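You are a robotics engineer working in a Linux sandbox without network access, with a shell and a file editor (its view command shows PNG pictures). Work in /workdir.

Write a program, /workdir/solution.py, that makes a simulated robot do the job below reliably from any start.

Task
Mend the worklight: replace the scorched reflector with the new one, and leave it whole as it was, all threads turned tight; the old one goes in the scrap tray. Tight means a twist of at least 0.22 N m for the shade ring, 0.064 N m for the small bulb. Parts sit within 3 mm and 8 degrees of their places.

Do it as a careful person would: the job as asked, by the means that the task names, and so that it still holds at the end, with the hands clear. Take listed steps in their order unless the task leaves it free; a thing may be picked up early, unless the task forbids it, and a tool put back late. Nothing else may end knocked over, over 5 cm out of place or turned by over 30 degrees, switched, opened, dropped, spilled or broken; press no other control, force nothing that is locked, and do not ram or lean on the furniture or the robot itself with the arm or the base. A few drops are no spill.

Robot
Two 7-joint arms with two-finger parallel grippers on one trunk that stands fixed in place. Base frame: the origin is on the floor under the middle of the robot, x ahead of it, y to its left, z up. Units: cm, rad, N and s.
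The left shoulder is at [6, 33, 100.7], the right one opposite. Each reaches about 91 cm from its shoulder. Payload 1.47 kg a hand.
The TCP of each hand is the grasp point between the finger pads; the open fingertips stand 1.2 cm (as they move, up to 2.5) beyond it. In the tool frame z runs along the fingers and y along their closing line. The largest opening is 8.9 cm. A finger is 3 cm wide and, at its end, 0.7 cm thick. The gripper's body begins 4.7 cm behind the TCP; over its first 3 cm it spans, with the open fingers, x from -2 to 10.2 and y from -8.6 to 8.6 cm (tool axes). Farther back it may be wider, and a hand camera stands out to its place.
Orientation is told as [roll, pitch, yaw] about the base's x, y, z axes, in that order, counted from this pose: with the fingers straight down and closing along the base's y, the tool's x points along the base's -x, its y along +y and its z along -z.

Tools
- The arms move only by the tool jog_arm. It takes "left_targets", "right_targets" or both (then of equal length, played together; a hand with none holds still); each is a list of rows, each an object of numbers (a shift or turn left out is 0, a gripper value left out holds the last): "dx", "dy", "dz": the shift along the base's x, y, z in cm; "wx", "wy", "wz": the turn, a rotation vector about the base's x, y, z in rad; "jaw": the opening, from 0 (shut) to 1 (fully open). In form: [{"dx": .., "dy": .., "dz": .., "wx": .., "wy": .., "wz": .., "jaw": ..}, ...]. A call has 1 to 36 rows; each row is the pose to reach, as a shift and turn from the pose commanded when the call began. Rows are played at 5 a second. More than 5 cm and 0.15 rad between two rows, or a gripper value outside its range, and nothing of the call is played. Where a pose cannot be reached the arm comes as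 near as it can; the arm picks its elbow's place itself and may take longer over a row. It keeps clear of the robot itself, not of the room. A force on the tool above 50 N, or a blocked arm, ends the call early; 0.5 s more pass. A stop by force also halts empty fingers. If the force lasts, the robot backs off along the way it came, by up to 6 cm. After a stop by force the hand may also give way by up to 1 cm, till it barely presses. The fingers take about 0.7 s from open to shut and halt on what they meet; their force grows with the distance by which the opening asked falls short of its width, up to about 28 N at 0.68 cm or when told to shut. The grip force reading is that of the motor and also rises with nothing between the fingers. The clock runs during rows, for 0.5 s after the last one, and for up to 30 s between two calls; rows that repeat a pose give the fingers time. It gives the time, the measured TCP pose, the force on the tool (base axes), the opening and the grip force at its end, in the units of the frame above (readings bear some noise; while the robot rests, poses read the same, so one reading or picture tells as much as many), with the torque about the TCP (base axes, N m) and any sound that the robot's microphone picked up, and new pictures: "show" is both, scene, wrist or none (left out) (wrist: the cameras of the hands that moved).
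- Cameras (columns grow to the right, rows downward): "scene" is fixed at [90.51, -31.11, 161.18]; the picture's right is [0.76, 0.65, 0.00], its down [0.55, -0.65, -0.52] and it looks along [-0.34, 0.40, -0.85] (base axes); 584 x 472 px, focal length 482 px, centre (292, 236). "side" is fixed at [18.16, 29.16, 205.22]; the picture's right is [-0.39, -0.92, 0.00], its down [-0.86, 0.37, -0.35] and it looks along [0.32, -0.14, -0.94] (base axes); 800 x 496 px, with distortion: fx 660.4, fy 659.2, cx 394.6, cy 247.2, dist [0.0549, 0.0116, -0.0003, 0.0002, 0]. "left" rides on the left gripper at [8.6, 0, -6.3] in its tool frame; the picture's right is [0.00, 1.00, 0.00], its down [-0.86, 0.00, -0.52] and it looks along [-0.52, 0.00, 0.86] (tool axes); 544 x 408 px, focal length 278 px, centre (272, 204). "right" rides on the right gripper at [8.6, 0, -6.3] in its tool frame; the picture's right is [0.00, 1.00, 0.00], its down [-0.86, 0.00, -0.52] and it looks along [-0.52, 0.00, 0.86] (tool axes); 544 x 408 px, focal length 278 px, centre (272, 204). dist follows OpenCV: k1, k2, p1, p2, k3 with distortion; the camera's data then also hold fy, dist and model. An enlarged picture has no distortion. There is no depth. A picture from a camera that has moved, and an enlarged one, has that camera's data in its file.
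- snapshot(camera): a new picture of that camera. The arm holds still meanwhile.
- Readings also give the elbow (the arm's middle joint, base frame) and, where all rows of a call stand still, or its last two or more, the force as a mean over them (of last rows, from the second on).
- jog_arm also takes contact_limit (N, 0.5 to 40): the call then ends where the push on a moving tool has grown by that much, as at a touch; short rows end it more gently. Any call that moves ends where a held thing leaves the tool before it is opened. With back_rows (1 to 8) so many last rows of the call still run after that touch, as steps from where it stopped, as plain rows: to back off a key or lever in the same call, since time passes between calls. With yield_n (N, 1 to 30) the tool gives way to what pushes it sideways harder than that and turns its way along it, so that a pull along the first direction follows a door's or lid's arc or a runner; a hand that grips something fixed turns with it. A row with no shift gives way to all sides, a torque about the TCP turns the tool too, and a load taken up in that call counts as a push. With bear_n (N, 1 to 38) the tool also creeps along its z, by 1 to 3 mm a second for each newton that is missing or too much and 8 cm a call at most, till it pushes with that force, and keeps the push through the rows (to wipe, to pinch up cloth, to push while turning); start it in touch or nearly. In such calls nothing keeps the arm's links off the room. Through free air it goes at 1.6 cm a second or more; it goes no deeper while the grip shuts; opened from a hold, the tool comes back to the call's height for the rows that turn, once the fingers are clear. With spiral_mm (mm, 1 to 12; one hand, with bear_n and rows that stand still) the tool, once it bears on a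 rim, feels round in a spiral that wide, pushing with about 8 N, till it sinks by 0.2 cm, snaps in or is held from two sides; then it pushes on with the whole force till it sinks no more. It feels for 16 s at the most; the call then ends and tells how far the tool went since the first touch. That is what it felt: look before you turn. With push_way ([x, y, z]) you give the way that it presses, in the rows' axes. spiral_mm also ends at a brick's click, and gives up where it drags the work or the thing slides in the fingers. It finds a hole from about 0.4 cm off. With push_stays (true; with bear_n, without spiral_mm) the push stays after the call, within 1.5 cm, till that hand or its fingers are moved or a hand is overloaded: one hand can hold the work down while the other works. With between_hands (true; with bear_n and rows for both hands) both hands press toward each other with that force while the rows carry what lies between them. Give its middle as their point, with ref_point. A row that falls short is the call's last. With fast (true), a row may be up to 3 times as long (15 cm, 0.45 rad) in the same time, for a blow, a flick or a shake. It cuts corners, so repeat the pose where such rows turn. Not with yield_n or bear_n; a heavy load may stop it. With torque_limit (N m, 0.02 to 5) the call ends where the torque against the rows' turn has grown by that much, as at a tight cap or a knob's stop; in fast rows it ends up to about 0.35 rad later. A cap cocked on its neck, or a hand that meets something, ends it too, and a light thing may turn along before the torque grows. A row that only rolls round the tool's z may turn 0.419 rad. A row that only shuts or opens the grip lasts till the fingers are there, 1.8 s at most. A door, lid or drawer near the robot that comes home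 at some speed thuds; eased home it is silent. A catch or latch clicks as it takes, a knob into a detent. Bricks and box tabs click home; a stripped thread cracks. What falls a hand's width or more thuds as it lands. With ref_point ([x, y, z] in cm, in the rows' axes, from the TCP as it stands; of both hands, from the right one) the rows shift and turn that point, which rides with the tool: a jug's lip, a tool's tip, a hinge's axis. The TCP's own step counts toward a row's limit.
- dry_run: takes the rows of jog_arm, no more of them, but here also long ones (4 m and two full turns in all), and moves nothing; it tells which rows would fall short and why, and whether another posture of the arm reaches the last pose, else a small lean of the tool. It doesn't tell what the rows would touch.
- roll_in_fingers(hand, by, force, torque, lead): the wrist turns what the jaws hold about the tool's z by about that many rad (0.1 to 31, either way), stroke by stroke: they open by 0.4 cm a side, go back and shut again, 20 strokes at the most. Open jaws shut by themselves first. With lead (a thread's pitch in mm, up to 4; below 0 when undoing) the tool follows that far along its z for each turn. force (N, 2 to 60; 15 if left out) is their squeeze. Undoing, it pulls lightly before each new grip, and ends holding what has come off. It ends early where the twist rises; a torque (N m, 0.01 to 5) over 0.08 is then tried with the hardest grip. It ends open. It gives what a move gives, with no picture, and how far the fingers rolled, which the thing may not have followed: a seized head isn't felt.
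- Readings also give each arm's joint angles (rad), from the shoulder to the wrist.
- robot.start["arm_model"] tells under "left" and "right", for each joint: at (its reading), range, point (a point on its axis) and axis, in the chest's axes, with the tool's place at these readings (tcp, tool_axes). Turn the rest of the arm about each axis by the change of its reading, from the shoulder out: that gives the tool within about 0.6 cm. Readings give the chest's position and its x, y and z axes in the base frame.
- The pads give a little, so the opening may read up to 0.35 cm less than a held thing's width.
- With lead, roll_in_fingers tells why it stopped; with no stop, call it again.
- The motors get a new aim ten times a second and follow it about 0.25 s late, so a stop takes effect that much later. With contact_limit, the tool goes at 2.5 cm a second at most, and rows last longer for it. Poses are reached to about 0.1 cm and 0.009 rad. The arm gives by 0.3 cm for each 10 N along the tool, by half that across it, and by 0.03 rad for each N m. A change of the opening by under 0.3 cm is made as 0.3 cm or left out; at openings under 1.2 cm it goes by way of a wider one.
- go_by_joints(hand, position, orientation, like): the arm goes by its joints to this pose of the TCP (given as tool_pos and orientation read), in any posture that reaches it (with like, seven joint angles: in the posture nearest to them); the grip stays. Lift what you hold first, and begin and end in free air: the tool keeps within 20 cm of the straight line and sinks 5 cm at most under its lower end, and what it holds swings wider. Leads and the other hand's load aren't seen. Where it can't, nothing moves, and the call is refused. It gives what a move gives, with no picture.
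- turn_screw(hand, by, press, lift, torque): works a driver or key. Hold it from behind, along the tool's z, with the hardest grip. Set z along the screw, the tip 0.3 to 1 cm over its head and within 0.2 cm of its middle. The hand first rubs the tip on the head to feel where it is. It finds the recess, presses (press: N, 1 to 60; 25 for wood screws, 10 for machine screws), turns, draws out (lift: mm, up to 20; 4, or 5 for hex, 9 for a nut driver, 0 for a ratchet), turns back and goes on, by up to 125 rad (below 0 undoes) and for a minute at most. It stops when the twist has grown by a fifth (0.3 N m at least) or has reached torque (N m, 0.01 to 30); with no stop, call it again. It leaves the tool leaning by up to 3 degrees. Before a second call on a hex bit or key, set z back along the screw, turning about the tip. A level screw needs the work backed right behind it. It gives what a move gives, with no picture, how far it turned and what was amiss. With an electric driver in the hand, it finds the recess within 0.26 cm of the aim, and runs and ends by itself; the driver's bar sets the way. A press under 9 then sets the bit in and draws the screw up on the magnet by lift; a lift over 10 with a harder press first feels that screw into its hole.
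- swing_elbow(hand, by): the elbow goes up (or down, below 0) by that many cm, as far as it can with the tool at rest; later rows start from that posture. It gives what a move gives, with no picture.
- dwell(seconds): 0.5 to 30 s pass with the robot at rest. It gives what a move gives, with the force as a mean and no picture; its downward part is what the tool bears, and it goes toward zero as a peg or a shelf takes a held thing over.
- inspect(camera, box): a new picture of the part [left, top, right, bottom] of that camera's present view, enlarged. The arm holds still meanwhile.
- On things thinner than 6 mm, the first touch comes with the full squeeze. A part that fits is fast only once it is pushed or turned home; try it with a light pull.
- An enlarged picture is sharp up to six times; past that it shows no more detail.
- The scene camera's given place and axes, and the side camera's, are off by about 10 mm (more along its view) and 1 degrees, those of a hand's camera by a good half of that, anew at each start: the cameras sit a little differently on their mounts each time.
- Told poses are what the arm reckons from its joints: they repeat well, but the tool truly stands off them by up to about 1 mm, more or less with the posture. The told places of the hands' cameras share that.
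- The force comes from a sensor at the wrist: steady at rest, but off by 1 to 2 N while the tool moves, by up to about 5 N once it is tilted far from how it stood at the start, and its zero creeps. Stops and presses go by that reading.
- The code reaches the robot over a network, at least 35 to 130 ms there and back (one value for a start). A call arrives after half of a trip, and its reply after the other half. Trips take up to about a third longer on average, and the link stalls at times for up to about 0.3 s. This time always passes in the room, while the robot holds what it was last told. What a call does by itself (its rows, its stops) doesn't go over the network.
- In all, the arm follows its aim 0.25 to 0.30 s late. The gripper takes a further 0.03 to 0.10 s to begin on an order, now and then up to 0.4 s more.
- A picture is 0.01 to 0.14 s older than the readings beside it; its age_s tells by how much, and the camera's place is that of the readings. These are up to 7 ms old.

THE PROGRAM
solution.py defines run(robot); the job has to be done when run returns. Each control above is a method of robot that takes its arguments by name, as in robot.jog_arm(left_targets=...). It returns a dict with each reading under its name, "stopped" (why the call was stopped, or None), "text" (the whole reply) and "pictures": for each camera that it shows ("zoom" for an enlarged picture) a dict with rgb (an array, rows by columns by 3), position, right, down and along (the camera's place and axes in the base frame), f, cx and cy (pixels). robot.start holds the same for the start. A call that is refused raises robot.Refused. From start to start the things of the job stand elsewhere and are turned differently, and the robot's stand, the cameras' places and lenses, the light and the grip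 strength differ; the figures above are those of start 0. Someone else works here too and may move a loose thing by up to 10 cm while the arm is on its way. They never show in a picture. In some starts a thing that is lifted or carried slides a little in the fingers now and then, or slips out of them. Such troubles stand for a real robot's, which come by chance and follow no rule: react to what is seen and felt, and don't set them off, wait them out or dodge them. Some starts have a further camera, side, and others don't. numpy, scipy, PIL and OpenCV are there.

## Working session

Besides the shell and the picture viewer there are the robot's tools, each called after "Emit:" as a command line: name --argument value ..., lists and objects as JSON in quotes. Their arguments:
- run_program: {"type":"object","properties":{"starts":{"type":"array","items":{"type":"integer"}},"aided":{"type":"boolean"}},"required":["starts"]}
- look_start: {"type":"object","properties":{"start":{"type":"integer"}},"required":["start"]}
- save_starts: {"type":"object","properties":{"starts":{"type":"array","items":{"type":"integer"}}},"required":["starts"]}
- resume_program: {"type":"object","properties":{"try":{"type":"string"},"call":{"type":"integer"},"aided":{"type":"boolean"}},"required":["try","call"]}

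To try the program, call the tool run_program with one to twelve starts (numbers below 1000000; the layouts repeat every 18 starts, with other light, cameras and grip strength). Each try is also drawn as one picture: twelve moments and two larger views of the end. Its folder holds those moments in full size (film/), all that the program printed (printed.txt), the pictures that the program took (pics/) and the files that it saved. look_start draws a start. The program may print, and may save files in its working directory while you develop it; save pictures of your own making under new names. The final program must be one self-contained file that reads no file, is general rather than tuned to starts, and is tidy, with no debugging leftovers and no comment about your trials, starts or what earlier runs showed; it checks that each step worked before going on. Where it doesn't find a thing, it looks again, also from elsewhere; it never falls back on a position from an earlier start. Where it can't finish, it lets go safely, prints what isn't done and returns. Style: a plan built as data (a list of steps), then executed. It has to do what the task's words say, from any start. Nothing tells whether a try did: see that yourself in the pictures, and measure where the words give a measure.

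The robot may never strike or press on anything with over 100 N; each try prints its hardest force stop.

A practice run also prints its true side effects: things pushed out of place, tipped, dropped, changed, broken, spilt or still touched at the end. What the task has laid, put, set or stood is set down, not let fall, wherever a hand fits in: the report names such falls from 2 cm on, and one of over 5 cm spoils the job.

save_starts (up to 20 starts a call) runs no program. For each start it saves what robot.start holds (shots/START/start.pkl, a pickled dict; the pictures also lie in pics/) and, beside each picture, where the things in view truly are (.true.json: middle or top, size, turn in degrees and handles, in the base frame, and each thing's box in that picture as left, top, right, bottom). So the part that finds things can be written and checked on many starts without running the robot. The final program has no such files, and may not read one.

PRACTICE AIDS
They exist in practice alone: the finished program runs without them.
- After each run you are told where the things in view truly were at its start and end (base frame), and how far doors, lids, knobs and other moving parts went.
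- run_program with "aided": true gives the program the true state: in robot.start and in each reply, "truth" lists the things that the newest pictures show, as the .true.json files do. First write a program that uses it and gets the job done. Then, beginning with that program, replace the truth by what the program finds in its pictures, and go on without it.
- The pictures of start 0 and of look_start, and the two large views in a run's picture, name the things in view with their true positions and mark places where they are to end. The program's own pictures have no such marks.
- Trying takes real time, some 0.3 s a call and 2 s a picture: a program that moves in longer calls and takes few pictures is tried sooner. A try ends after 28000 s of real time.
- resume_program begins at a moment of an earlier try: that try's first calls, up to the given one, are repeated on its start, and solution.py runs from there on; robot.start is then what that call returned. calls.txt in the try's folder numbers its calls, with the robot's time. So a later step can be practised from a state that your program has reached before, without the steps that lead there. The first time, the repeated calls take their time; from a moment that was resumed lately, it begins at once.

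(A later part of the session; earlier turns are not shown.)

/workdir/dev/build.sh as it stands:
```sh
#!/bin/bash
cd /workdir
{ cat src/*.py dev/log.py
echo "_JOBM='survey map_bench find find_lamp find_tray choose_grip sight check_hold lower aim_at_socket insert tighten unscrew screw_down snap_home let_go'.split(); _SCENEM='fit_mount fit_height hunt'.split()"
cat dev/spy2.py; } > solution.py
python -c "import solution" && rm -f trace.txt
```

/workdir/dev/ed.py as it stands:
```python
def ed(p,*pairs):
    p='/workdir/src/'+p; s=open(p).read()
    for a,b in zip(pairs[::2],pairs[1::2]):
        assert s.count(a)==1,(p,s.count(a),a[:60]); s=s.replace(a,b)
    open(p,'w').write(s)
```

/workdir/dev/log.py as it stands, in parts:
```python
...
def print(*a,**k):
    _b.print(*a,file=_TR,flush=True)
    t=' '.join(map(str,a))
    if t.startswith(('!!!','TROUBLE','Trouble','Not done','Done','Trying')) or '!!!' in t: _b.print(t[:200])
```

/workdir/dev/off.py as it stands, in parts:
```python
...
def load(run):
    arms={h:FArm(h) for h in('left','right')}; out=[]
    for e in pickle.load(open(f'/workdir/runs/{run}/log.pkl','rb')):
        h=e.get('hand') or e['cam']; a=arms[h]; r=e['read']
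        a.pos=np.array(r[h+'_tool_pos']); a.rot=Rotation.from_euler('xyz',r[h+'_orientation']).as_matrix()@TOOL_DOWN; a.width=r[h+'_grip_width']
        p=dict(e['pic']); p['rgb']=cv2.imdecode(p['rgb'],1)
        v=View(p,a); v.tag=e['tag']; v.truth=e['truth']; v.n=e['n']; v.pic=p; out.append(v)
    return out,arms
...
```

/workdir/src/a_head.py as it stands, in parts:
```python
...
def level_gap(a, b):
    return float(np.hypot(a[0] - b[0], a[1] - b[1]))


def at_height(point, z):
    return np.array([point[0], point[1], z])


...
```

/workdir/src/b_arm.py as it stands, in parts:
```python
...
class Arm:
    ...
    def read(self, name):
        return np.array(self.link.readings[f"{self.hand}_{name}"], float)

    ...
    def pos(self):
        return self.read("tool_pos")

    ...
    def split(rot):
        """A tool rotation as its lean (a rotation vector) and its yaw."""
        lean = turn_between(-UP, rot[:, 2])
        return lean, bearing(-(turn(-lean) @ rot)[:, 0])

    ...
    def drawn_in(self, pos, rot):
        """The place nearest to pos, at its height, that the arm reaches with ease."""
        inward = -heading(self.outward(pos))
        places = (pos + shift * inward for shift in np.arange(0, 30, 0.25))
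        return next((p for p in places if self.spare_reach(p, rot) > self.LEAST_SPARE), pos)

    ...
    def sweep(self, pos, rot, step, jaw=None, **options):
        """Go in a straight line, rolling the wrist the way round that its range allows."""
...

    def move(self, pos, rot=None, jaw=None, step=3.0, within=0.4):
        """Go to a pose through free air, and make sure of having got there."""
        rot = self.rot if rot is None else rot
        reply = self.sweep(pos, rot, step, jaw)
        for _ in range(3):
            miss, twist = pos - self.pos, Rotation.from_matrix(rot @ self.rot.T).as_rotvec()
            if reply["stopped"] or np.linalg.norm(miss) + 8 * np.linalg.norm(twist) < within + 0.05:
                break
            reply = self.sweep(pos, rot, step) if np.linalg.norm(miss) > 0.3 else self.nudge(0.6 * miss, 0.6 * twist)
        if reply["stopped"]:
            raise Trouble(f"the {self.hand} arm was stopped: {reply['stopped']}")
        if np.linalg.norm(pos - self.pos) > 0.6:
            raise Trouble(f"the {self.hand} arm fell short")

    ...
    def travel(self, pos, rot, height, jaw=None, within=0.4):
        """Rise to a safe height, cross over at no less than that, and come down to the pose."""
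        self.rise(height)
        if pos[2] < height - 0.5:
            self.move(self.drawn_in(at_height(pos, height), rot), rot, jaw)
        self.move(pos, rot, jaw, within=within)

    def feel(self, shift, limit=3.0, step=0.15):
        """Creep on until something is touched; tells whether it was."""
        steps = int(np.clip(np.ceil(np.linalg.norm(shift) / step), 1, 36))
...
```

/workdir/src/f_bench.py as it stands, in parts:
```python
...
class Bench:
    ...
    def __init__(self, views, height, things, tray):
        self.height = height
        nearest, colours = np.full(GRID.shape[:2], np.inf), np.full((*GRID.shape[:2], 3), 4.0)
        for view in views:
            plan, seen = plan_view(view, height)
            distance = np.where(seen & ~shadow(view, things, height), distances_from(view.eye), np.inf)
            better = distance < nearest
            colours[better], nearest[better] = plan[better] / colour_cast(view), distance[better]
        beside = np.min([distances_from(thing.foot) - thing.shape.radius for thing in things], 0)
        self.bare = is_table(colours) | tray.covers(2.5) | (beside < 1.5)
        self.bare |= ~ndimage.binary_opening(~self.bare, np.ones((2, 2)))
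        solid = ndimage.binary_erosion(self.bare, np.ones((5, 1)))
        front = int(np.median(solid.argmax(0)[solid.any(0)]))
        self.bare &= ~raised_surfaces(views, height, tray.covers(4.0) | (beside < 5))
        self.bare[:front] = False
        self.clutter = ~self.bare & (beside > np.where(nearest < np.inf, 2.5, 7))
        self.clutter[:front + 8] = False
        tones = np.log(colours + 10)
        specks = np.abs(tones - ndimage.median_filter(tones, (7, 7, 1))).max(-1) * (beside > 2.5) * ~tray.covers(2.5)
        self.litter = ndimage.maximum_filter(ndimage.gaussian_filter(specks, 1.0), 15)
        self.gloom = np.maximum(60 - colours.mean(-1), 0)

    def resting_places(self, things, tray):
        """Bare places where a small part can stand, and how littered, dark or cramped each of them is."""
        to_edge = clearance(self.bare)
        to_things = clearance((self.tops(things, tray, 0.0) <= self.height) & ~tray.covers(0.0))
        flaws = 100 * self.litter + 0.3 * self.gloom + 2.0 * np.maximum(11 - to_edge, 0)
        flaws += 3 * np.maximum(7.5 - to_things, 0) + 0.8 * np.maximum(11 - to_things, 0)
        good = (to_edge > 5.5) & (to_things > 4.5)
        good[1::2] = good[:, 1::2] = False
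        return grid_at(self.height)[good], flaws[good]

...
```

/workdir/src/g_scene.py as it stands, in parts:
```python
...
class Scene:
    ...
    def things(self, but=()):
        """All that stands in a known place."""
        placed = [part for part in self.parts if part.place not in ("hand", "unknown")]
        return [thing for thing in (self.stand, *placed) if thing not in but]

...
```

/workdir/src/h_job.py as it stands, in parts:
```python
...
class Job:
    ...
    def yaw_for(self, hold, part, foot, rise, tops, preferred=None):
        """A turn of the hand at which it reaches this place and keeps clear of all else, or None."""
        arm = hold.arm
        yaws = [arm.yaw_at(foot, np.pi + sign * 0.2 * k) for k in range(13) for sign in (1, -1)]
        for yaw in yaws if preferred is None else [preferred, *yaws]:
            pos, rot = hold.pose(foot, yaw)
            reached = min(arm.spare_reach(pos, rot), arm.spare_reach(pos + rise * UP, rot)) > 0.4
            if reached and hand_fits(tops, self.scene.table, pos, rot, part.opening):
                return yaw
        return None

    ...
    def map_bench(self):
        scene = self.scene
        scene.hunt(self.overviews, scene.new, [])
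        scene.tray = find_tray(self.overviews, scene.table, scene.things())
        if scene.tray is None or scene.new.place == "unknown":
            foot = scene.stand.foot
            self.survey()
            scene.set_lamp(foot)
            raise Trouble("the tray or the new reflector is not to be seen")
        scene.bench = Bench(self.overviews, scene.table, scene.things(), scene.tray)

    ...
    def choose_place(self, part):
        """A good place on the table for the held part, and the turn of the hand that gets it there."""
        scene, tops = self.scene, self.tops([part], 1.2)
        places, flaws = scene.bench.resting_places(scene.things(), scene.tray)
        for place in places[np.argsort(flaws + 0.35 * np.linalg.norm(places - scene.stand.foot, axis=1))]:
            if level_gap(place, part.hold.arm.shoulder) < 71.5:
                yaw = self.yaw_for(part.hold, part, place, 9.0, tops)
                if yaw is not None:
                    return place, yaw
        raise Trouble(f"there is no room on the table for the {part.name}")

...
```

View /workdir/v/a.png

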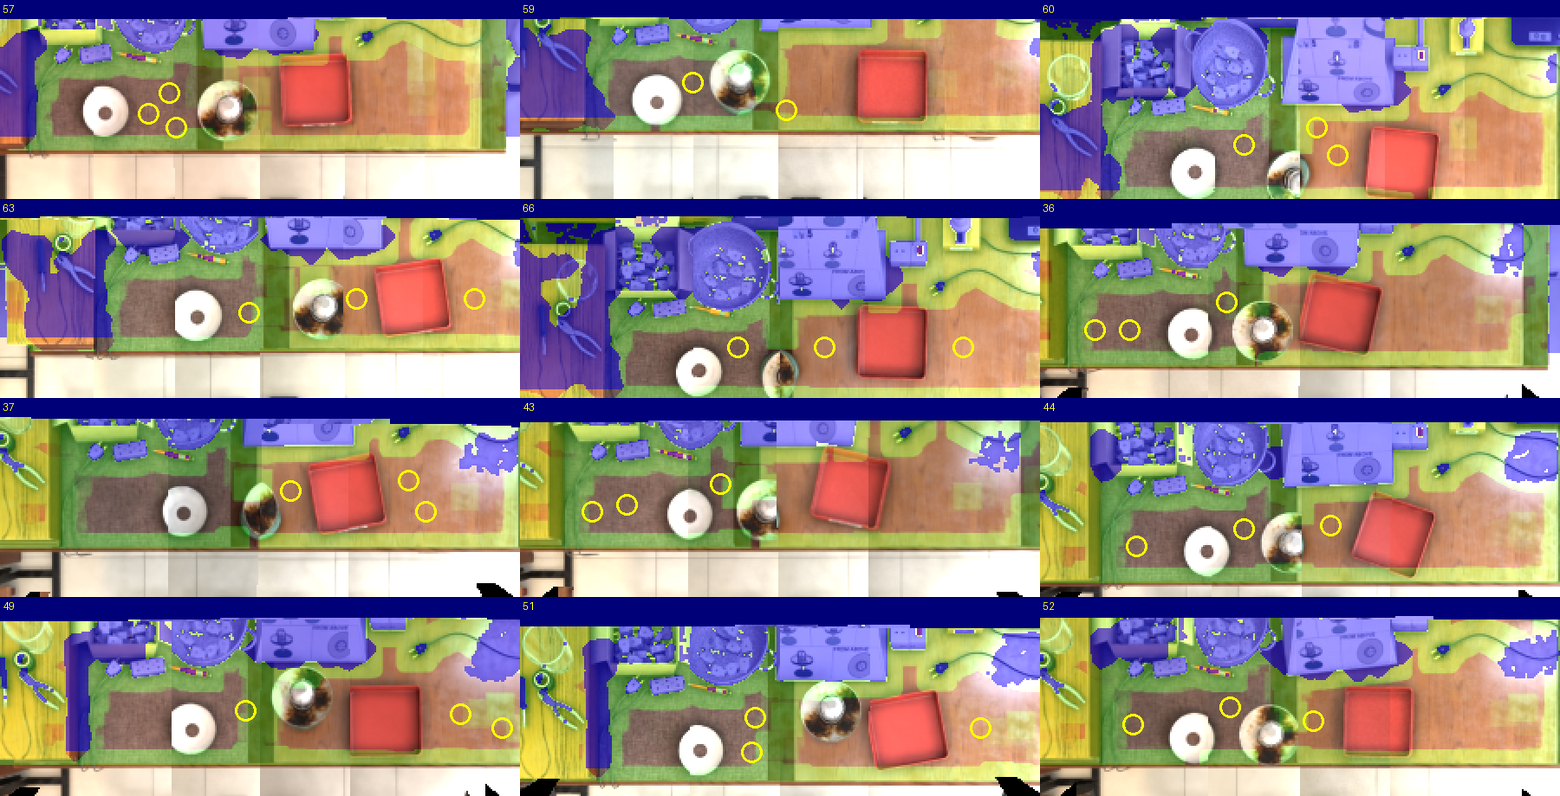

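```bash
cd /workdir; cat > dev/moved.py <<'E'
import pickle,sys,numpy as np
for r in sys.argv[1].split(','):
    L=pickle.load(open(f'/workdir/runs/{r}/log.pkl','rb')); last={}
    for e in L:
        for n,t in e['truth'].items():
            c=np.array(t['centre']); h=e['hand']
            if n in last and np.linalg.norm(c-last[n][0])>1.5 and abs(c[2]-last[n][0][2])<.3 and c[2]<78 and not (e['tag'].startswith('check') or last[n][2].startswith('check_hold:'+n)):
                print(r,n,last[n],'->',c,e['n'],e['tag'],e['read'][h+'_tool_pos'])
            last[n]=(c,e['n'],e['tag'])
E
python dev/moved.py 030_start27,033_start27,033_start48,033_start51
```

```text
030_start27 white plug (array([94.3,  8.7, 73.3]), 153, 'check_hold:scorched reflector') -> [91.5 15.7 73.4] 172 sight:new reflector [59.86, 17.99, 80.38]
030_start27 shade ring (array([ 62. , -30.1,  72.9]), 200, 'sight:new reflector') -> [ 66.2 -29.   73. ] 203 sight:shade ring [62.08, -29.98, 78.26]
033_start27 white plug (array([87.2, 12.9, 74. ]), 109, 'check_hold:shade ring') -> [93.5  4.2 73.7] 126 sight:scorched reflector [64.24, -11.17, 88.75]
033_start27 white plug (array([93.5,  4.2, 73.7]), 179, 'sight:new reflector') -> [87.2 12.9 74. ] 194 aim_at_socket:shade ring [60.82, -19.0, 87.18]
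033_start27 white plug (array([94.3,  8.7, 73.3]), 242, 'check_hold:small bulb') -> [87.8  9.1 73.3] 245 aim_at_socket:small bulb [60.76, -18.89, 90.28]
033_start48 white plug (array([78.5,  9.2, 73.7]), 83, 'sight:small bulb') -> [72.2 17.9 74. ] 86 sight:shade ring [50.25, -0.03, 86.76]
033_start48 white plug (array([72.2, 17.9, 74. ]), 86, 'sight:shade ring') -> [78.5  9.2 73.7] 89 sight:shade ring [50.25, 0.02, 82.86]
033_start48 white plug (array([72.2, 17.9, 74. ]), 198, 'check_hold:shade ring') -> [78.5  9.2 73.7] 211 screw_down:shade ring [50.49, 0.01, 83.14]
033_start48 white plug (array([78.5,  9.2, 73.7]), 216, 'screw_down:shade ring') -> [72.2 17.9 74. ] 227 sight:shade ring [50.15, -0.02, 86.76]
033_start48 white plug (array([72.2, 17.9, 74. ]), 227, 'sight:shade ring') -> [78.5  9.2 73.7] 230 sight:small bulb [59.14, 11.0, 83.74]
033_start48 white plug (array([72.2, 17.9, 74. ]), 246, 'check_hold:small bulb') -> [78.5  9.2 73.7] 257 screw_down:small bulb [50.41, -0.07, 86.39]
033_start48 wire guard (array([ 58.1, -13.1,  75.6]), 275, 'sight:small bulb') -> [59.4 -7.3 75.6] 278 sight:wire guard [58.1, -13.01, 83.58]
033_start48 wire guard (array([59.4, -7.3, 75.6]), 278, 'sight:wire guard') -> [60.2 -3.8 75.6] 284 find:wire guard [57.14, -13.36, 96.09]
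033_start51 white plug (array([77.2, 17.9, 74. ]), 22, '') -> [79.7 10.  73.7] 28  [64.16, -14.35, 94.14]
033_start51 white plug (array([79.7, 10. , 73.7]), 37, 'sight:wire guard') -> [83.5  9.2 73.7] 40 sight:wire guard [64.02, -14.45, 86.35]
033_start51 white plug (array([81.5, 20.7, 73.4]), 52, 'check_hold:wire guard') -> [84.3 13.7 73.3] 59 sight:wire guard [64.01, 7.94, 83.57]
033_start51 white plug (array([79.7, 10. , 73.7]), 62, 'sight:small bulb') -> [83.5  9.2 73.7] 66 sight:small bulb [63.95, -14.55, 85.92]
033_start51 white plug (array([79.7, 10. , 73.7]), 72, 'check_hold:small bulb') -> [83.5  9.2 73.7] 90 sight:shade ring [63.93, -14.6, 86.81]
033_start51 white plug (array([79.7, 10. , 73.7]), 118, 'sight:shade ring') -> [83.5  9.2 73.7] 123 sight:scorched reflector [61.98, -8.07, 88.66]
033_start51 white plug (array([83.5,  9.2, 73.7]), 132, 'check_hold:scorched reflector') -> [77.2 17.9 74. ] 153 sight:new reflector [48.69, 23.58, 80.38]
033_start51 white plug (array([83.5,  9.2, 73.7]), 179, 'sight:new reflector') -> [79.7 10.  73.7] 182 sight:shade ring [53.93, 8.03, 78.19]
033_start51 white plug (array([79.7, 10. , 73.7]), 243, 'check_hold:small bulb') -> [83.5  9.2 73.7] 254 screw_down:small bulb [64.12, -14.53, 86.25]
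033_start51 white plug (array([83.5,  9.2, 73.7]), 254, 'screw_down:small bulb') -> [79.7 10.  73.7] 271 sight:small bulb [64.02, -14.45, 92.29]
033_start51 wire guard (array([64.1,  8.1, 75.6]), 271, 'sight:small bulb') -> [58.8 13.4 75.6] 274 sight:wire guard [64.01, 7.9, 83.56]
033_start51 wire guard (array([58.8, 13.4, 75.6]), 274, 'sight:wire guard') -> [57.1 15.2 75.6] 282 find:wire guard [63.11, 8.53, 95.98]
033_start51 white plug (array([79.7, 10. , 73.7]), 289, 'sight:wire guard') -> [81.5 20.7 73.4] 292 sight:wire guard [57.03, 15.11, 76.61]
```

```bash
cd /workdir; python - <<'E'
exec(open('dev/ed.py').read())
ed('b_arm.py','''    def move(self, pos, rot=None, jaw=None, step=3.0, within=0.4):
        """Go to a pose through free air, and make sure of having got there."""
        rot = self.rot if rot is None else rot
        reply = self.sweep(pos, rot, step, jaw)
''','''    def move(self, pos, rot=None, jaw=None, step=3.0, within=0.4, **options):
        """Go to a pose through free air, and make sure of having got there."""
        rot = self.rot if rot is None else rot
        reply = self.sweep(pos, rot, step, jaw, **options)
''','''        if pos[2] < height - 0.5:
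            self.move(self.drawn_in(at_height(pos, height), rot), rot, jaw)
        self.move(pos, rot, jaw, within=within)
''','''        if pos[2] < height - 0.5:
            self.move(self.drawn_in(at_height(pos, height), rot), rot, jaw)
            self.move(pos, rot, step=1.0, within=within, contact_limit=5)
        else:
            self.move(pos, rot, jaw, within=within)
''')
ed('f_bench.py','good = (to_edge > 5.5) & (to_things > 4.5)','good = (to_edge > 4.2) & (to_things > 4.0)',
'flaws = 100 * self.litter + 0.3 * self.gloom + 2.0 * np.maximum(11 - to_edge, 0)\n','flaws = 100 * self.litter + 0.3 * self.gloom + 4 * np.maximum(6.5 - to_edge, 0) + 1.5 * np.maximum(11 - to_edge, 0)\n')
ed('h_job.py','''        scene, tops = self.scene, self.tops([part], 1.2)
        places, flaws = scene.bench.resting_places(scene.things(), scene.tray)
        for place in places[np.argsort(flaws + 0.35 * np.linalg.norm(places - scene.stand.foot, axis=1))]:
            if level_gap(place, part.hold.arm.shoulder) < 71.5:
                yaw = self.yaw_for(part.hold, part, place, 9.0, tops)
''','''        scene = self.scene
        places, flaws = scene.bench.resting_places(scene.things(), scene.tray)
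        places = places[np.argsort(flaws + 0.25 * np.linalg.norm(places - scene.stand.foot, axis=1))]
        for margin in (1.2, 0.5):
            tops = self.tops([part], margin)
            for place in places:
                yaw = self.yaw_for(part.hold, part, place, 9.0, tops)
''','''        arm = hold.arm
        yaws = [arm''','''        arm = hold.arm
        if level_gap(foot, arm.shoulder) > arm.span + arm.hand_length:
            return None
        yaws = [arm''')
E
python dev/t16.py 034_start57,034_start59,034_start60,034_start63,034_start66
```

```text
034_start57 l[73. 26.] 0.054 l[63. 24.] 0.060 l[67. 32.] 0.064 2.9
034_start59 l[76. 25.] 0.065 l[68. -2.] 0.084 l[76. 46.] 0.041 9.3
034_start60 l[ 55. -11.] 0.036 l[58. 16.] 0.063 l[63. -5.] 0.029 3.1
034_start63 r[67.  3.] 0.051 r[ 71. -62.] 0.041 r[ 65. -73.] 0.049 3.5
034_start66 r[ 58. -13.] 0.039 r[ 57. -53.] 0.035 r[58. 12.] 0.064 3.1
```

```bash
cd /workdir; python - <<'E'
exec(open('dev/ed.py').read())
ed('f_bench.py','''        self.bare[:front] = False
        self.clutter = ~self.bare & (beside > np.where(nearest < np.inf, 2.5, 7))
        self.clutter[:front + 8] = False
''','''        self.clutter = ~self.bare & (beside > np.where(nearest < np.inf, 2.5, 7))
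        self.clutter[:front + 8] = self.bare[:front] = self.bare[:, [0, -1]] = False
''')
E
dev/build.sh
```

```text
(no output)
```

Emit:
run_program --starts '[73,74,75,76,77,79,82,83,86,89,99,103]' --aided true

```text
start 73: the program ran to its end; ended at 841 s after 327 calls; force stops 0; side effects: none; picture: runs/035_start73/film.png
truly, at the start (base frame, cm): worklight middle [64.7, -0.4, 77.3], turned -125.0 degrees; new reflector middle [66.3, 21.7, 73.5], turned -4.0 degrees; shade ring middle [64.7, -0.4, 81.5], turned -125.0 degrees; small bulb middle [64.7, -0.4, 84.3], turned -125.0 degrees; wire guard middle [64.7, -0.4, 85.4], turned -125.0 degrees; scorched reflector middle [64.7, -0.4, 81.9], turned -125.0 degrees; scrap tray top [70.9, -25.4, 72.4], turned -80.0 degrees
truly, at the end (base frame, cm): worklight middle [64.5, -0.5, 77.3], turned -127.0 degrees; new reflector middle [64.6, -0.4, 81.9], turned -26.0 degrees; shade ring middle [64.5, -0.5, 81.5], turned -148.0 degrees; small bulb middle [64.5, -0.5, 84.3], turned -134.0 degrees; wire guard middle [64.5, -0.5, 85.4], turned -127.0 degrees; scorched reflector middle [70.9, -25.5, 73.9], turned -160.0 degrees; scrap tray top [70.9, -25.4, 72.4], turned -80.0 degrees; extension cord middle [63.2, 53.2, 67.3]; stripped cord end middle [82.0, 48.3, 72.7], turned 48.0 degrees; plug cover middle [83.3, 47.0, 73.1], turned 48.0 degrees; lead plug middle [83.3, 47.0, 72.4], turned 48.0 degrees; brass pin middle [84.3, 44.8, 72.6], turned 48.0 degrees; brass pin middle [85.6, 46.3, 72.6], turned 48.0 degrees; three-way socket block middle [83.7, 37.3, 73.0], turned -171.0 degrees; scrap tray middle [70.9, -25.4, 73.7], turned -80.0 degrees; white plug middle [89.1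, 39.7, 75.6], turned -161.0 degrees
truly, parts that move: pliers handle turns from 0 (shut) to 36 (open) degrees: 0 at the start, 0 to 0 on the way, 0 at the end; lamp switch turns from -12 (shut) to 12 (open) degrees: -12 at the start, -12 to -12 on the way, -12 at the end; top bench drawer slides from 0 (shut) to 414 (open) mm: 0 at the start, 0 to 0 on the way, 0 at the end; outlet switch turns from -12 (shut) to 12 (open) degrees: -12 at the start, -12 to -12 on the way, -12 at the end
Done: the worklight is whole again, and the scorched reflector is in the tray.

start 74: the program ran to its end; ended at 841 s after 337 calls; force stops 0; side effects: none; picture: runs/035_start74/film.png
truly, at the start (base frame, cm): worklight middle [61.9, 7.0, 77.3], turned -89.0 degrees; new reflector middle [61.5, 31.0, 73.5], turned 82.0 degrees; shade ring middle [61.9, 7.0, 81.5], turned -89.0 degrees; small bulb middle [61.9, 7.0, 84.3], turned -89.0 degrees; wire guard middle [61.9, 7.0, 85.4], turned -89.0 degrees; scorched reflector middle [61.9, 7.0, 81.9], turned -89.0 degrees; scrap tray top [64.8, -18.1, 72.4], turned -81.0 degrees; scrap tray middle [64.8, -18.1, 73.7], turned -81.0 degrees
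truly, at the end (base frame, cm): worklight middle [61.9, 7.0, 77.3], turned -90.0 degrees; new reflector middle [61.9, 6.9, 81.9], turned 51.0 degrees; shade ring middle [61.9, 7.0, 81.5], turned -102.0 degrees; small bulb middle [61.9, 7.0, 84.3], turned -91.0 degrees; wire guard middle [61.9, 7.0, 85.4], turned -90.0 degrees; scorched reflector middle [64.4, -18.1, 73.9], turned -25.0 degrees; scrap tray top [64.8, -18.1, 72.4], turned -81.0 degrees; pliers handle middle [69.7, 69.4, 81.0], turned to 0.0 degrees (shut 0.0, open 36.0); steel pliers middle [70.2, 68.2, 80.9], turned -90.0 degrees; insulating tape roll middle [76.4, 72.1, 81.4], turned -70.0 degrees; extension cord middle [58.2, 58.2, 67.3]; glass cup middle [81.6, 68.9, 83.9], turned -90.0 degrees; black screwdriver middle [71.6, 77.0, 81.4], turned 95.0 degrees; plug cover middle [78.3, 52.0, 73.1], turned 48.0 degrees; lead plug middle [78.3, 52.0, 72.4], turned 48.0 degrees; white plug middle [83.7, 52.0, 76.1], turned 172.0 degrees
truly, parts that move: pliers handle turns from 0 (shut) to 36 (open) degrees: 0 at the start, 0 to 0 on the way, 0 at the end; outlet switch turns from -12 (shut) to 12 (open) degrees: -12 at the start, -12 to -12 on the way, -12 at the end
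Trouble: the right arm fell short.
Trouble: the new reflector is no longer where it was.
Done: the worklight is whole again, and the scorched reflector is in the tray.

start 75: the program ran to its end; ended at 784 s after 314 calls; force stops 0; side effects: none; picture: runs/035_start75/film.png
truly, at the start (base frame, cm): worklight middle [65.5, 10.0, 77.3], turned -108.0 degrees; new reflector middle [67.1, 44.5, 73.5], turned -174.0 degrees; shade ring middle [65.5, 10.0, 81.5], turned -108.0 degrees; small bulb middle [65.5, 10.0, 84.3], turned -108.0 degrees; wire guard middle [65.5, 10.0, 85.4], turned -108.0 degrees; scorched reflector middle [65.5, 10.0, 81.9], turned -108.0 degrees; scrap tray top [73.0, -17.0, 72.4], turned -87.0 degrees; scrap tray middle [73.0, -17.0, 73.7], turned -87.0 degrees
truly, at the end (base frame, cm): worklight middle [65.5, 10.0, 77.3], turned -109.0 degrees; new reflector middle [65.5, 10.1, 81.9], turned 153.0 degrees; shade ring middle [65.5, 10.0, 81.5], turned -132.0 degrees; small bulb middle [65.5, 10.0, 84.3], turned -124.0 degrees; wire guard middle [65.5, 10.0, 85.4], turned -107.0 degrees; scorched reflector middle [72.9, -16.8, 73.9], turned -177.0 degrees; scrap tray top [73.0, -17.0, 72.4], turned -87.0 degrees; pliers handle middle [74.7, 74.4, 81.0], turned to 0.0 degrees (shut 0.0, open 36.0); steel pliers middle [75.2, 73.2, 80.9], turned -90.0 degrees; extension cord middle [63.2, 63.2, 67.3]; insulating tape roll middle [81.4, 77.1, 81.4], turned -70.0 degrees; plug cover middle [83.3, 57.0, 73.1], turned 48.0 degrees; lead plug middle [83.3, 57.0, 72.4], turned 48.0 degrees; three-way socket block middle [83.7, 47.3, 73.0], turned -171.0 degrees; glass cup middle [86.6, 73.9, 83.9], turned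 -90.0 degrees; black screwdriver middle [76.6, 82.0, 81.4], turned 95.0 degrees
truly, parts that move: pliers handle turns from 0 (shut) to 36 (open) degrees: 0 at the start, 0 to 0 on the way, 0 at the end; right box flap turns from 0 (shut) to 212 (open) degrees: 212 at the start, 212 to 212 on the way, 212 at the end; outlet switch turns from -12 (shut) to 12 (open) degrees: -12 at the start, -12 to -12 on the way, -12 at the end
Done: the worklight is whole again, and the scorched reflector is in the tray.

start 76: the program ran to its end; ended at 676 s after 268 calls; force stops 0; side effects: none; picture: runs/035_start76/film.png
truly, at the start (base frame, cm): worklight middle [49.5, -5.9, 77.3], turned -139.0 degrees; new reflector middle [50.6, 18.2, 73.5], turned -138.0 degrees; shade ring middle [49.5, -5.9, 81.5], turned -139.0 degrees; small bulb middle [49.5, -5.9, 84.3], turned -139.0 degrees; wire guard middle [49.5, -5.9, 85.4], turned -139.0 degrees; scorched reflector middle [49.5, -5.9, 81.9], turned -139.0 degrees; scrap tray top [53.9, -35.1, 72.4], turned -93.0 degrees; orange tester screwdriver middle [68.0, 20.1, 72.6], turned -12.0 degrees; white plug middle [72.2, 17.9, 74.0], turned 161.0 degrees; white plug middle [72.8, 14.1, 73.3], turned -151.0 degrees; white plug middle [74.7, 10.0, 73.7], turned 85.0 degrees; steel colander middle [77.5, 15.6, 76.3], turned -117.0 degrees; white plug middle [76.5, 20.7, 73.4], turned 137.0 degrees; three-way socket block middle [68.7, 32.3, 73.0], turned -171.0 degrees; white plug middle [78.7, 17.2, 74.3], turned -72.0 degrees; white plug middle [78.5, 9.2, 73.7], turned -82.0 degrees
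truly, at the end (base frame, cm): worklight middle [49.5, -5.8, 77.3], turned -143.0 degrees; new reflector middle [49.5, -5.7, 81.9], turned -157.0 degrees; shade ring middle [49.5, -5.8, 81.5], turned 33.0 degrees; small bulb middle [63.2, -14.7, 73.8], turned -109.0 degrees; wire guard middle [58.9, 6.1, 75.6], turned -107.0 degrees; scorched reflector middle [54.0, -34.8, 73.9], turned -174.0 degrees; scrap tray top [54.0, -35.2, 72.4], turned -94.0 degrees; pliers handle middle [59.7, 59.4, 81.0], turned to 0.0 degrees (shut 0.0, open 36.0); steel pliers middle [60.2, 58.2, 80.9], turned -90.0 degrees; insulating tape roll middle [66.4, 62.1, 81.4], turned -70.0 degrees; glass cup middle [71.6, 58.9, 83.9], turned -90.0 degrees; black screwdriver middle [61.6, 67.0, 81.4], turned 95.0 degrees; left box flap middle [79.7, 49.9, 79.0], turned to 204.0 degrees (shut 0.0, open 204.0); plug cover middle [68.3, 42.0, 73.1], turned 48.0 degrees; white plug middle [73.7, 42.0, 76.1], turned 172.0 degrees; lead plug middle [68.3, 42.0, 72.4], turned 48.0 degrees
truly, parts that move: outlet switch turns from -12 (shut) to 12 (open) degrees: -12 at the start, -12 to -12 on the way, -12 at the end; lamp switch turns from -12 (shut) to 12 (open) degrees: -12 at the start, -12 to -12 on the way, -12 at the end; pliers handle turns from 0 (shut) to 36 (open) degrees: 0 at the start, 0 to 0 on the way, 0 at the end; left box flap turns from 0 (shut) to 204 (open) degrees: 204 at the start, 204 to 204 on the way, 204 at the end
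Trouble: the shade ring is no longer where it was.
Trouble: the small bulb is no longer where it was.
Trouble: the small bulb is no longer where it was.
Trouble: no hand gets at the small bulb.
Trouble: no hand gets at the small bulb.
Trouble: no hand gets at the small bulb.
Trouble: no hand gets at the small bulb.
Trouble: no hand gets at the small bulb.
Not done: screw the bulb tight; snap on the guard; take the hands clear.

start 77: the program ran to its end; ended at 797 s after 321 calls; force stops 0; side effects: none; picture: runs/035_start77/film.png
truly, at the start (base frame, cm): worklight middle [72.0, 12.3, 77.3], turned -86.0 degrees; new reflector middle [69.6, 35.8, 73.5], turned 103.0 degrees; shade ring middle [72.0, 12.3, 81.5], turned -86.0 degrees; small bulb middle [72.0, 12.3, 84.3], turned -86.0 degrees; wire guard middle [72.0, 12.3, 85.4], turned -86.0 degrees; scorched reflector middle [72.0, 12.3, 81.9], turned -86.0 degrees; scrap tray top [73.0, -31.3, 72.4], turned -91.0 degrees
truly, at the end (base frame, cm): worklight middle [72.0, 12.4, 77.3], turned -88.0 degrees; new reflector middle [72.1, 12.4, 81.9], turned 80.0 degrees; shade ring middle [72.0, 12.4, 81.5], turned -107.0 degrees; small bulb middle [72.0, 12.4, 84.3], turned -106.0 degrees; wire guard middle [72.0, 12.4, 85.4], turned -91.0 degrees; scorched reflector middle [72.8, -31.0, 73.9], turned -138.0 degrees; scrap tray top [73.0, -31.3, 72.4], turned -91.0 degrees; pliers handle middle [79.7, 64.4, 81.0], turned to 0.0 degrees (shut 0.0, open 36.0); steel pliers middle [80.2, 63.2, 80.9], turned -90.0 degrees; extension cord middle [68.2, 53.2, 67.3]; black screwdriver middle [81.6, 72.0, 81.4], turned 95.0 degrees; insulating tape roll middle [86.4, 67.1,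 81.4], turned -70.0 degrees; scrap tray middle [73.0, -31.3, 73.7], turned -91.0 degrees; glass cup middle [91.6, 63.9, 83.9], turned -90.0 degrees; plug cover middle [88.3, 47.0, 73.1], turned 48.0 degrees; lead plug middle [88.3, 47.0, 72.4], turned 48.0 degrees
truly, parts that move: pliers handle turns from 0 (shut) to 36 (open) degrees: 0 at the start, 0 to 0 on the way, 0 at the end; outlet switch turns from -12 (shut) to 12 (open) degrees: -12 at the start, -12 to -12 on the way, -12 at the end
Done: the worklight is whole again, and the scorched reflector is in the tray.

start 79: the program ran to its end; ended at 827 s after 338 calls; force stops 0; side effects: none; picture: runs/035_start79/film.png
truly, at the start (base frame, cm): worklight middle [64.6, 5.7, 77.3], turned -104.0 degrees; new reflector middle [65.4, 25.8, 73.5], turned 90.0 degrees; shade ring middle [64.6, 5.7, 81.5], turned -104.0 degrees; small bulb middle [64.6, 5.7, 84.3], turned -104.0 degrees; wire guard middle [64.6, 5.7, 85.4], turned -104.0 degrees; scorched reflector middle [64.6, 5.7, 81.9], turned -104.0 degrees; scrap tray top [72.4, -20.8, 72.4], turned -102.0 degrees; scrap tray middle [72.4, -20.8, 73.7], turned -102.0 degrees
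truly, at the end (base frame, cm): worklight middle [64.6, 5.7, 77.3], turned -105.0 degrees; new reflector middle [64.7, 5.8, 81.9], turned 70.0 degrees; shade ring middle [64.6, 5.7, 81.5], turned -122.0 degrees; small bulb middle [64.6, 5.7, 84.3], turned -125.0 degrees; wire guard middle [64.6, 5.7, 85.4], turned -101.0 degrees; scorched reflector middle [72.6, -20.8, 73.9], turned -139.0 degrees; scrap tray top [72.4, -20.8, 72.4], turned -102.0 degrees; pliers handle middle [74.7, 69.4, 81.0], turned to 0.0 degrees (shut 0.0, open 36.0); steel pliers middle [75.2, 68.2, 80.9], turned -90.0 degrees; extension cord middle [63.2, 58.2, 67.3]; insulating tape roll middle [81.4, 72.1, 81.4], turned -70.0 degrees; black screwdriver middle [76.6, 77.0, 81.4], turned 95.0 degrees; glass cup middle [86.6, 68.9, 83.9], turned -90.0 degrees; plug cover middle [83.3, 52.0, 73.1], turned 48.0 degrees; lead plug middle [83.3, 52.0, 72.4], turned 48.0 degrees; white plug middle [88.7, 52.0, 76.1], turned 172.0 degrees
truly, parts that move: pliers handle turns from 0 (shut) to 36 (open) degrees: 0 at the start, 0 to 0 on the way, 0 at the end; outlet switch turns from -12 (shut) to 12 (open) degrees: -12 at the start, -12 to -12 on the way, -12 at the end; right box flap turns from 0 (shut) to 212 (open) degrees: 212 at the start, 212 to 212 on the way, 212 at the end
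Trouble: the right arm fell short.
Trouble: the right arm fell short.
Done: the worklight is whole again, and the scorched reflector is in the tray.

start 82: the program ran to its end; ended at 800 s after 323 calls; force stops 0; side effects: none; picture: runs/035_start82/film.png
truly, at the start (base frame, cm): worklight middle [64.0, -6.4, 77.3], turned -63.0 degrees; new reflector middle [69.8, 14.7, 73.5], turned -1.0 degrees; shade ring middle [64.0, -6.4, 81.5], turned -63.0 degrees; small bulb middle [64.0, -6.4, 84.3], turned -63.0 degrees; wire guard middle [64.0, -6.4, 85.4], turned -63.0 degrees; scorched reflector middle [64.0, -6.4, 81.9], turned -63.0 degrees; scrap tray top [68.0, -34.1, 72.4], turned -86.0 degrees
truly, at the end (base frame, cm): worklight middle [64.0, -6.4, 77.3], turned -64.0 degrees; new reflector middle [64.0, -6.5, 81.9], turned -21.0 degrees; shade ring middle [64.0, -6.4, 81.5], turned 106.0 degrees; small bulb middle [64.0, -6.4, 84.3], turned 117.0 degrees; wire guard middle [64.0, -6.4, 85.4], turned -61.0 degrees; scorched reflector middle [68.0, -33.9, 73.9], turned -88.0 degrees; scrap tray top [68.0, -34.1, 72.4], turned -86.0 degrees; pliers handle middle [74.7, 54.4, 81.0], turned to 0.0 degrees (shut 0.0, open 36.0); steel pliers middle [75.2, 53.2, 80.9], turned -90.0 degrees; black screwdriver middle [76.6, 62.0, 81.4], turned 95.0 degrees; insulating tape roll middle [81.4, 57.1, 81.4], turned -70.0 degrees; glass cup middle [86.6, 53.9, 83.9], turned -90.0 degrees; extension cord middle [63.2, 43.2, 67.3]; scrap tray middle [68.0, -34.1, 73.7], turned -86.0 degrees; plug cover middle [83.3, 37.0, 73.1], turned 48.0 degrees; black lamp plug middle [88.5, -50.9, 72.7], turned -150.0 degrees
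truly, parts that move: pliers handle turns from 0 (shut) to 36 (open) degrees: 0 at the start, 0 to 0 on the way, 0 at the end; outlet switch turns from -12 (shut) to 12 (open) degrees: -12 at the start, -12 to -12 on the way, -12 at the end; top bench drawer slides from 0 (shut) to 414 (open) mm: 0 at the start, 0 to 0 on the way, 0 at the end; lamp switch turns from -12 (shut) to 12 (open) degrees: -12 at the start, -12 to -12 on the way, -12 at the end; right box flap turns from 0 (shut) to 212 (open) degrees: 212 at the start, 212 to 212 on the way, 212 at the end
Done: the worklight is whole again, and the scorched reflector is in the tray.

start 83: the program ran to its end; ended at 783 s after 307 calls; force stops 0; side effects: none; picture: runs/035_start83/film.png
truly, at the start (base frame, cm): worklight middle [55.0, 1.6, 77.3], turned -55.0 degrees; new reflector middle [55.7, 23.3, 73.5], turned -97.0 degrees; shade ring middle [55.0, 1.6, 81.5], turned -55.0 degrees; small bulb middle [55.0, 1.6, 84.3], turned -55.0 degrees; wire guard middle [55.0, 1.6, 85.4], turned -55.0 degrees; scorched reflector middle [55.0, 1.6, 81.9], turned -55.0 degrees; scrap tray top [58.0, -25.0, 72.4], turned -85.0 degrees; orange tester screwdriver middle [73.0, 20.1, 72.6], turned -12.0 degrees; scrap tray middle [58.0, -25.0, 73.7], turned -85.0 degrees
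truly, at the end (base frame, cm): worklight middle [55.0, 1.6, 77.3], turned -56.0 degrees; new reflector middle [55.2, 1.7, 81.9], turned -118.0 degrees; shade ring middle [55.0, 1.6, 81.5], turned 124.0 degrees; small bulb middle [55.0, 1.6, 84.3], turned 124.0 degrees; wire guard middle [55.0, 1.6, 85.4], turned -47.0 degrees; scorched reflector middle [58.0, -24.9, 73.9], turned 9.0 degrees; scrap tray top [58.0, -25.0, 72.4], turned -85.0 degrees; pliers handle middle [64.7, 59.4, 81.0], turned to 0.0 degrees (shut 0.0, open 36.0); steel pliers middle [65.2, 58.2, 80.9], turned -90.0 degrees; insulating tape roll middle [71.4, 62.1, 81.4], turned -70.0 degrees; black screwdriver middle [66.6, 67.0, 81.4], turned 95.0 degrees; glass cup middle [76.6, 58.9, 83.9], turned -90.0 degrees; extension cord middle [53.2, 48.2, 67.3]; plug cover middle [73.3, 42.0, 73.1], turned 48.0 degrees; lead plug middle [73.3, 42.0, 72.4], turned 48.0 degrees; white plug middle [78.7, 42.0, 76.1], turned 172.0 degrees
truly, parts that move: outlet switch turns from -12 (shut) to 12 (open) degrees: -12 at the start, -12 to -12 on the way, -12 at the end; lamp switch turns from -12 (shut) to 12 (open) degrees: -12 at the start, -12 to -12 on the way, -12 at the end; pliers handle turns from 0 (shut) to 36 (open) degrees: 0 at the start, 0 to 0 on the way, 0 at the end
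Done: the worklight is whole again, and the scorched reflector is in the tray.

start 86: the program ran to its end; ended at 781 s after 321 calls; force stops 0; side effects: none; picture: runs/035_start86/film.png
truly, at the start (base frame, cm): worklight middle [54.1, 15.4, 77.3], turned -100.0 degrees; new reflector middle [59.2, 37.3, 73.5], turned 2.0 degrees; shade ring middle [54.1, 15.4, 81.5], turned -100.0 degrees; small bulb middle [54.1, 15.4, 84.3], turned -100.0 degrees; wire guard middle [54.1, 15.4, 85.4], turned -100.0 degrees; scorched reflector middle [54.1, 15.4, 81.9], turned -100.0 degrees; scrap tray top [62.8, -24.7, 72.4], turned -85.0 degrees
truly, at the end (base frame, cm): worklight middle [54.1, 15.4, 77.3], turned -104.0 degrees; new reflector middle [54.1, 15.5, 81.9], turned -27.0 degrees; shade ring middle [54.1, 15.4, 81.5], turned -136.0 degrees; small bulb middle [54.1, 15.4, 84.3], turned -132.0 degrees; wire guard middle [54.1, 15.4, 85.4], turned -98.0 degrees; scorched reflector middle [62.4, -24.9, 73.9], turned -138.0 degrees; scrap tray top [62.8, -24.7, 72.4], turned -85.0 degrees; insulating tape roll middle [71.4, 72.1, 81.4], turned -70.0 degrees; glass cup middle [76.6, 68.9, 83.9], turned -90.0 degrees; black screwdriver middle [66.6, 77.0, 81.4], turned 95.0 degrees; plug cover middle [73.3, 52.0, 73.1], turned 48.0 degrees; lead plug middle [73.3, 52.0, 72.4], turned 48.0 degrees; white plug middle [78.7, 52.0, 76.1], turned 172.0 degrees; extension cord middle [53.2, 58.2, 67.3]; three-way socket block middle [73.7, 42.3, 73.0], turned -171.0 degrees; left box flap middle [84.7, 59.8, 79.0], turned to 204.0 degrees (shut 0.0, open 204.0)
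truly, parts that move: lamp switch turns from -12 (shut) to 12 (open) degrees: -12 at the start, -12 to -12 on the way, -12 at the end; pliers handle turns from 0 (shut) to 36 (open) degrees: 0 at the start, 0 to 0 on the way, 0 at the end; outlet switch turns from -12 (shut) to 12 (open) degrees: -12 at the start, -12 to -12 on the way, -12 at the end; right box flap turns from 0 (shut) to 212 (open) degrees: 212 at the start, 212 to 212 on the way, 212 at the end; left box flap turns from 0 (shut) to 204 (open) degrees: 204 at the start, 204 to 204 on the way, 204 at the end
Trouble: the shade ring did not come down on the bare table.
Done: the worklight is whole again, and the scorched reflector is in the tray.

start 89: the program ran to its end; ended at 798 s after 326 calls; force stops 0; side effects: none; picture: runs/035_start89/film.png
truly, at the start (base frame, cm): worklight middle [50.9, 9.5, 77.3], turned -101.0 degrees; new reflector middle [50.6, 34.2, 73.5], turned 122.0 degrees; shade ring middle [50.9, 9.5, 81.5], turned -101.0 degrees; small bulb middle [50.9, 9.5, 84.3], turned -101.0 degrees; wire guard middle [50.9, 9.5, 85.4], turned -101.0 degrees; scorched reflector middle [50.9, 9.5, 81.9], turned -101.0 degrees; scrap tray top [54.0, -29.7, 72.4], turned -92.0 degrees; scrap tray middle [54.0, -29.7, 73.7], turned -92.0 degrees; orange tester screwdriver middle [68.0, 30.1, 72.6], turned -12.0 degrees; worklight leaflet middle [78.5, -5.4, 85.3], turned -88.0 degrees; three-way socket block middle [68.7, 42.3, 73.0], turned -171.0 degrees; white plug middle [72.2, 27.9, 74.0], turned 161.0 degrees; white plug middle [76.3, 42.0, 76.6], turned 109.0 degrees; white plug middle [74.1, 44.7, 75.6], turned -161.0 degrees; white plug middle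 [72.8, 24.1, 73.3], turned -151.0 degrees; right box flap middle [79.7, 38.5, 78.7], turned to 212.0 degrees (shut 0.0, open 212.0)
truly, at the end (base frame, cm): worklight middle [50.9, 9.6, 77.3], turned -108.0 degrees; new reflector middle [51.0, 9.6, 81.9], turned 72.0 degrees; shade ring middle [50.9, 9.6, 81.5], turned -142.0 degrees; small bulb middle [50.9, 9.6, 84.3], turned -133.0 degrees; wire guard middle [50.9, 9.6, 85.4], turned -100.0 degrees; scorched reflector middle [54.2, -29.4, 73.9], turned -142.0 degrees; scrap tray top [54.0, -29.7, 72.4], turned -92.0 degrees; steel pliers middle [60.2, 68.2, 80.9], turned -90.0 degrees; pliers handle middle [59.7, 69.4, 81.0], turned to 0.0 degrees (shut 0.0, open 36.0); glass cup middle [71.6, 68.9, 83.9], turned -90.0 degrees; insulating tape roll middle [66.4, 72.1, 81.4], turned -70.0 degrees; black screwdriver middle [61.6, 77.0, 81.4], turned 95.0 degrees; plug cover middle [68.3, 52.0, 73.1], turned 48.0 degrees; white plug middle [73.7, 52.0, 76.1], turned 172.0 degrees; lead plug middle [68.3, 52.0, 72.4], turned 48.0 degrees; white plug middle [73.9, 47.6, 74.6], turned 1.0 degrees
truly, parts that move: right box flap turns from 0 (shut) to 212 (open) degrees: 212 at the start, 212 to 212 on the way, 212 at the end; outlet switch turns from -12 (shut) to 12 (open) degrees: -12 at the start, -12 to -12 on the way, -12 at the end; lamp switch turns from -12 (shut) to 12 (open) degrees: -12 at the start, -12 to -12 on the way, -12 at the end; top bench drawer slides from 0 (shut) to 414 (open) mm: 0 at the start, 0 to 0 on the way, 0 at the end; kitchen scale tare button slides from 0 (shut) to 2 (open) mm: -0 at the start, -0 to -0 on the way, -0 at the end; pliers handle turns from 0 (shut) to 36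 (open) degrees: 0 at the start, 0 to 0 on the way, 0 at the end
Trouble: the new reflector is no longer where it was.
Done: the worklight is whole again, and the scorched reflector is in the tray.

start 99: the program ran to its end; ended at 799 s after 314 calls; force stops 0; side effects: none; picture: runs/035_start99/film.png
truly, at the start (base frame, cm): worklight middle [65.7, -17.7, 77.3], turned -118.0 degrees; new reflector middle [66.2, 17.6, 73.5], turned 1.0 degrees; shade ring middle [65.7, -17.7, 81.5], turned -118.0 degrees; small bulb middle [65.7, -17.7, 84.3], turned -118.0 degrees; wire guard middle [65.7, -17.7, 85.4], turned -118.0 degrees; scorched reflector middle [65.7, -17.7, 81.9], turned -118.0 degrees; scrap tray top [70.6, -45.0, 72.4], turned -82.0 degrees; scrap tray middle [70.6, -45.0, 73.7], turned -82.0 degrees
truly, at the end (base frame, cm): worklight middle [65.7, -17.7, 77.3], turned -119.0 degrees; new reflector middle [65.7, -17.7, 81.9], turned -81.0 degrees; shade ring middle [65.7, -17.7, 81.5], turned -130.0 degrees; small bulb middle [65.7, -17.7, 84.3], turned -121.0 degrees; wire guard middle [65.7, -17.7, 85.4], turned -119.0 degrees; scorched reflector middle [70.4, -44.8, 73.9], turned -155.0 degrees; scrap tray top [70.6, -45.0, 72.4], turned -82.0 degrees; pliers handle middle [74.7, 54.4, 81.0], turned to 0.0 degrees (shut 0.0, open 36.0); steel pliers middle [75.2, 53.2, 80.9], turned -90.0 degrees; black screwdriver middle [76.6, 62.0, 81.4], turned 95.0 degrees; insulating tape roll middle [81.4, 57.1, 81.4], turned -70.0 degrees; scrap tray middle [70.6, -45.0, 73.7], turned -82.0 degrees; glass cup middle [86.6, 53.9, 83.9], turned -90.0 degrees; extension cord middle [63.2, 43.2, 67.3]; plug cover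 middle [83.3, 37.0, 73.1], turned 48.0 degrees; black lamp plug middle [88.5, -50.9, 72.7], turned -150.0 degrees
truly, parts that move: pliers handle turns from 0 (shut) to 36 (open) degrees: 0 at the start, 0 to 0 on the way, 0 at the end; outlet switch turns from -12 (shut) to 12 (open) degrees: -12 at the start, -12 to -12 on the way, -12 at the end; lamp switch turns from -12 (shut) to 12 (open) degrees: -12 at the start, -12 to -12 on the way, -12 at the end; top bench drawer slides from 0 (shut) to 414 (open) mm: 0 at the start, 0 to 0 on the way, 0 at the end
Done: the worklight is whole again, and the scorched reflector is in the tray.

start 103: the program ran to its end; ended at 781 s after 318 calls; force stops 0; side effects: none; picture: runs/035_start103/film.png
truly, at the start (base frame, cm): worklight middle [67.2, -12.6, 77.3], turned -67.0 degrees; new reflector middle [61.1, 19.2, 73.5], turned 91.0 degrees; shade ring middle [67.2, -12.6, 81.5], turned -67.0 degrees; small bulb middle [67.2, -12.6, 84.3], turned -67.0 degrees; wire guard middle [67.2, -12.6, 85.4], turned -67.0 degrees; scorched reflector middle [67.2, -12.6, 81.9], turned -67.0 degrees; scrap tray top [63.1, -36.3, 72.4], turned -89.0 degrees; orange tester screwdriver middle [78.0, 20.1, 72.6], turned -12.0 degrees
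truly, at the end (base frame, cm): worklight middle [67.2, -12.6, 77.3], turned -68.0 degrees; new reflector middle [67.1, -12.5, 81.9], turned 21.0 degrees; shade ring middle [67.2, -12.6, 81.5], turned 96.0 degrees; small bulb middle [67.2, -12.6, 84.3], turned 133.0 degrees; wire guard middle [67.2, -12.6, 85.4], turned -68.0 degrees; scorched reflector middle [63.0, -36.3, 73.9], turned -90.0 degrees; scrap tray top [63.1, -36.3, 72.4], turned -89.0 degrees; pliers handle middle [69.7, 59.4, 81.0], turned to 0.0 degrees (shut 0.0, open 36.0); black screwdriver middle [71.6, 67.0, 81.4], turned 95.0 degrees; insulating tape roll middle [76.4, 62.1, 81.4], turned -70.0 degrees; glass cup middle [81.6, 58.9, 83.9], turned -90.0 degrees; extension cord middle [58.2, 48.2, 67.3]; scrap tray middle [63.1, -36.3, 73.7], turned -89.0 degrees; stripped cord end middle [77.0, 43.3, 72.7], turned 48.0 degrees; plug cover middle [78.3, 42.0, 73.1], turned 48.0 degrees; lead plug middle [78.3, 42.0, 72.4], turned 48.0 degrees
truly, parts that move: pliers handle turns from 0 (shut) to 36 (open) degrees: 0 at the start, 0 to 0 on the way, 0 at the end; top bench drawer slides from 0 (shut) to 414 (open) mm: 0 at the start, 0 to 0 on the way, 0 at the end; outlet switch turns from -12 (shut) to 12 (open) degrees: -12 at the start, -12 to -12 on the way, -12 at the end; lamp switch turns from -12 (shut) to 12 (open) degrees: -12 at the start, -12 to -12 on the way, -12 at the end
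Done: the worklight is whole again, and the scorched reflector is in the tray.
```

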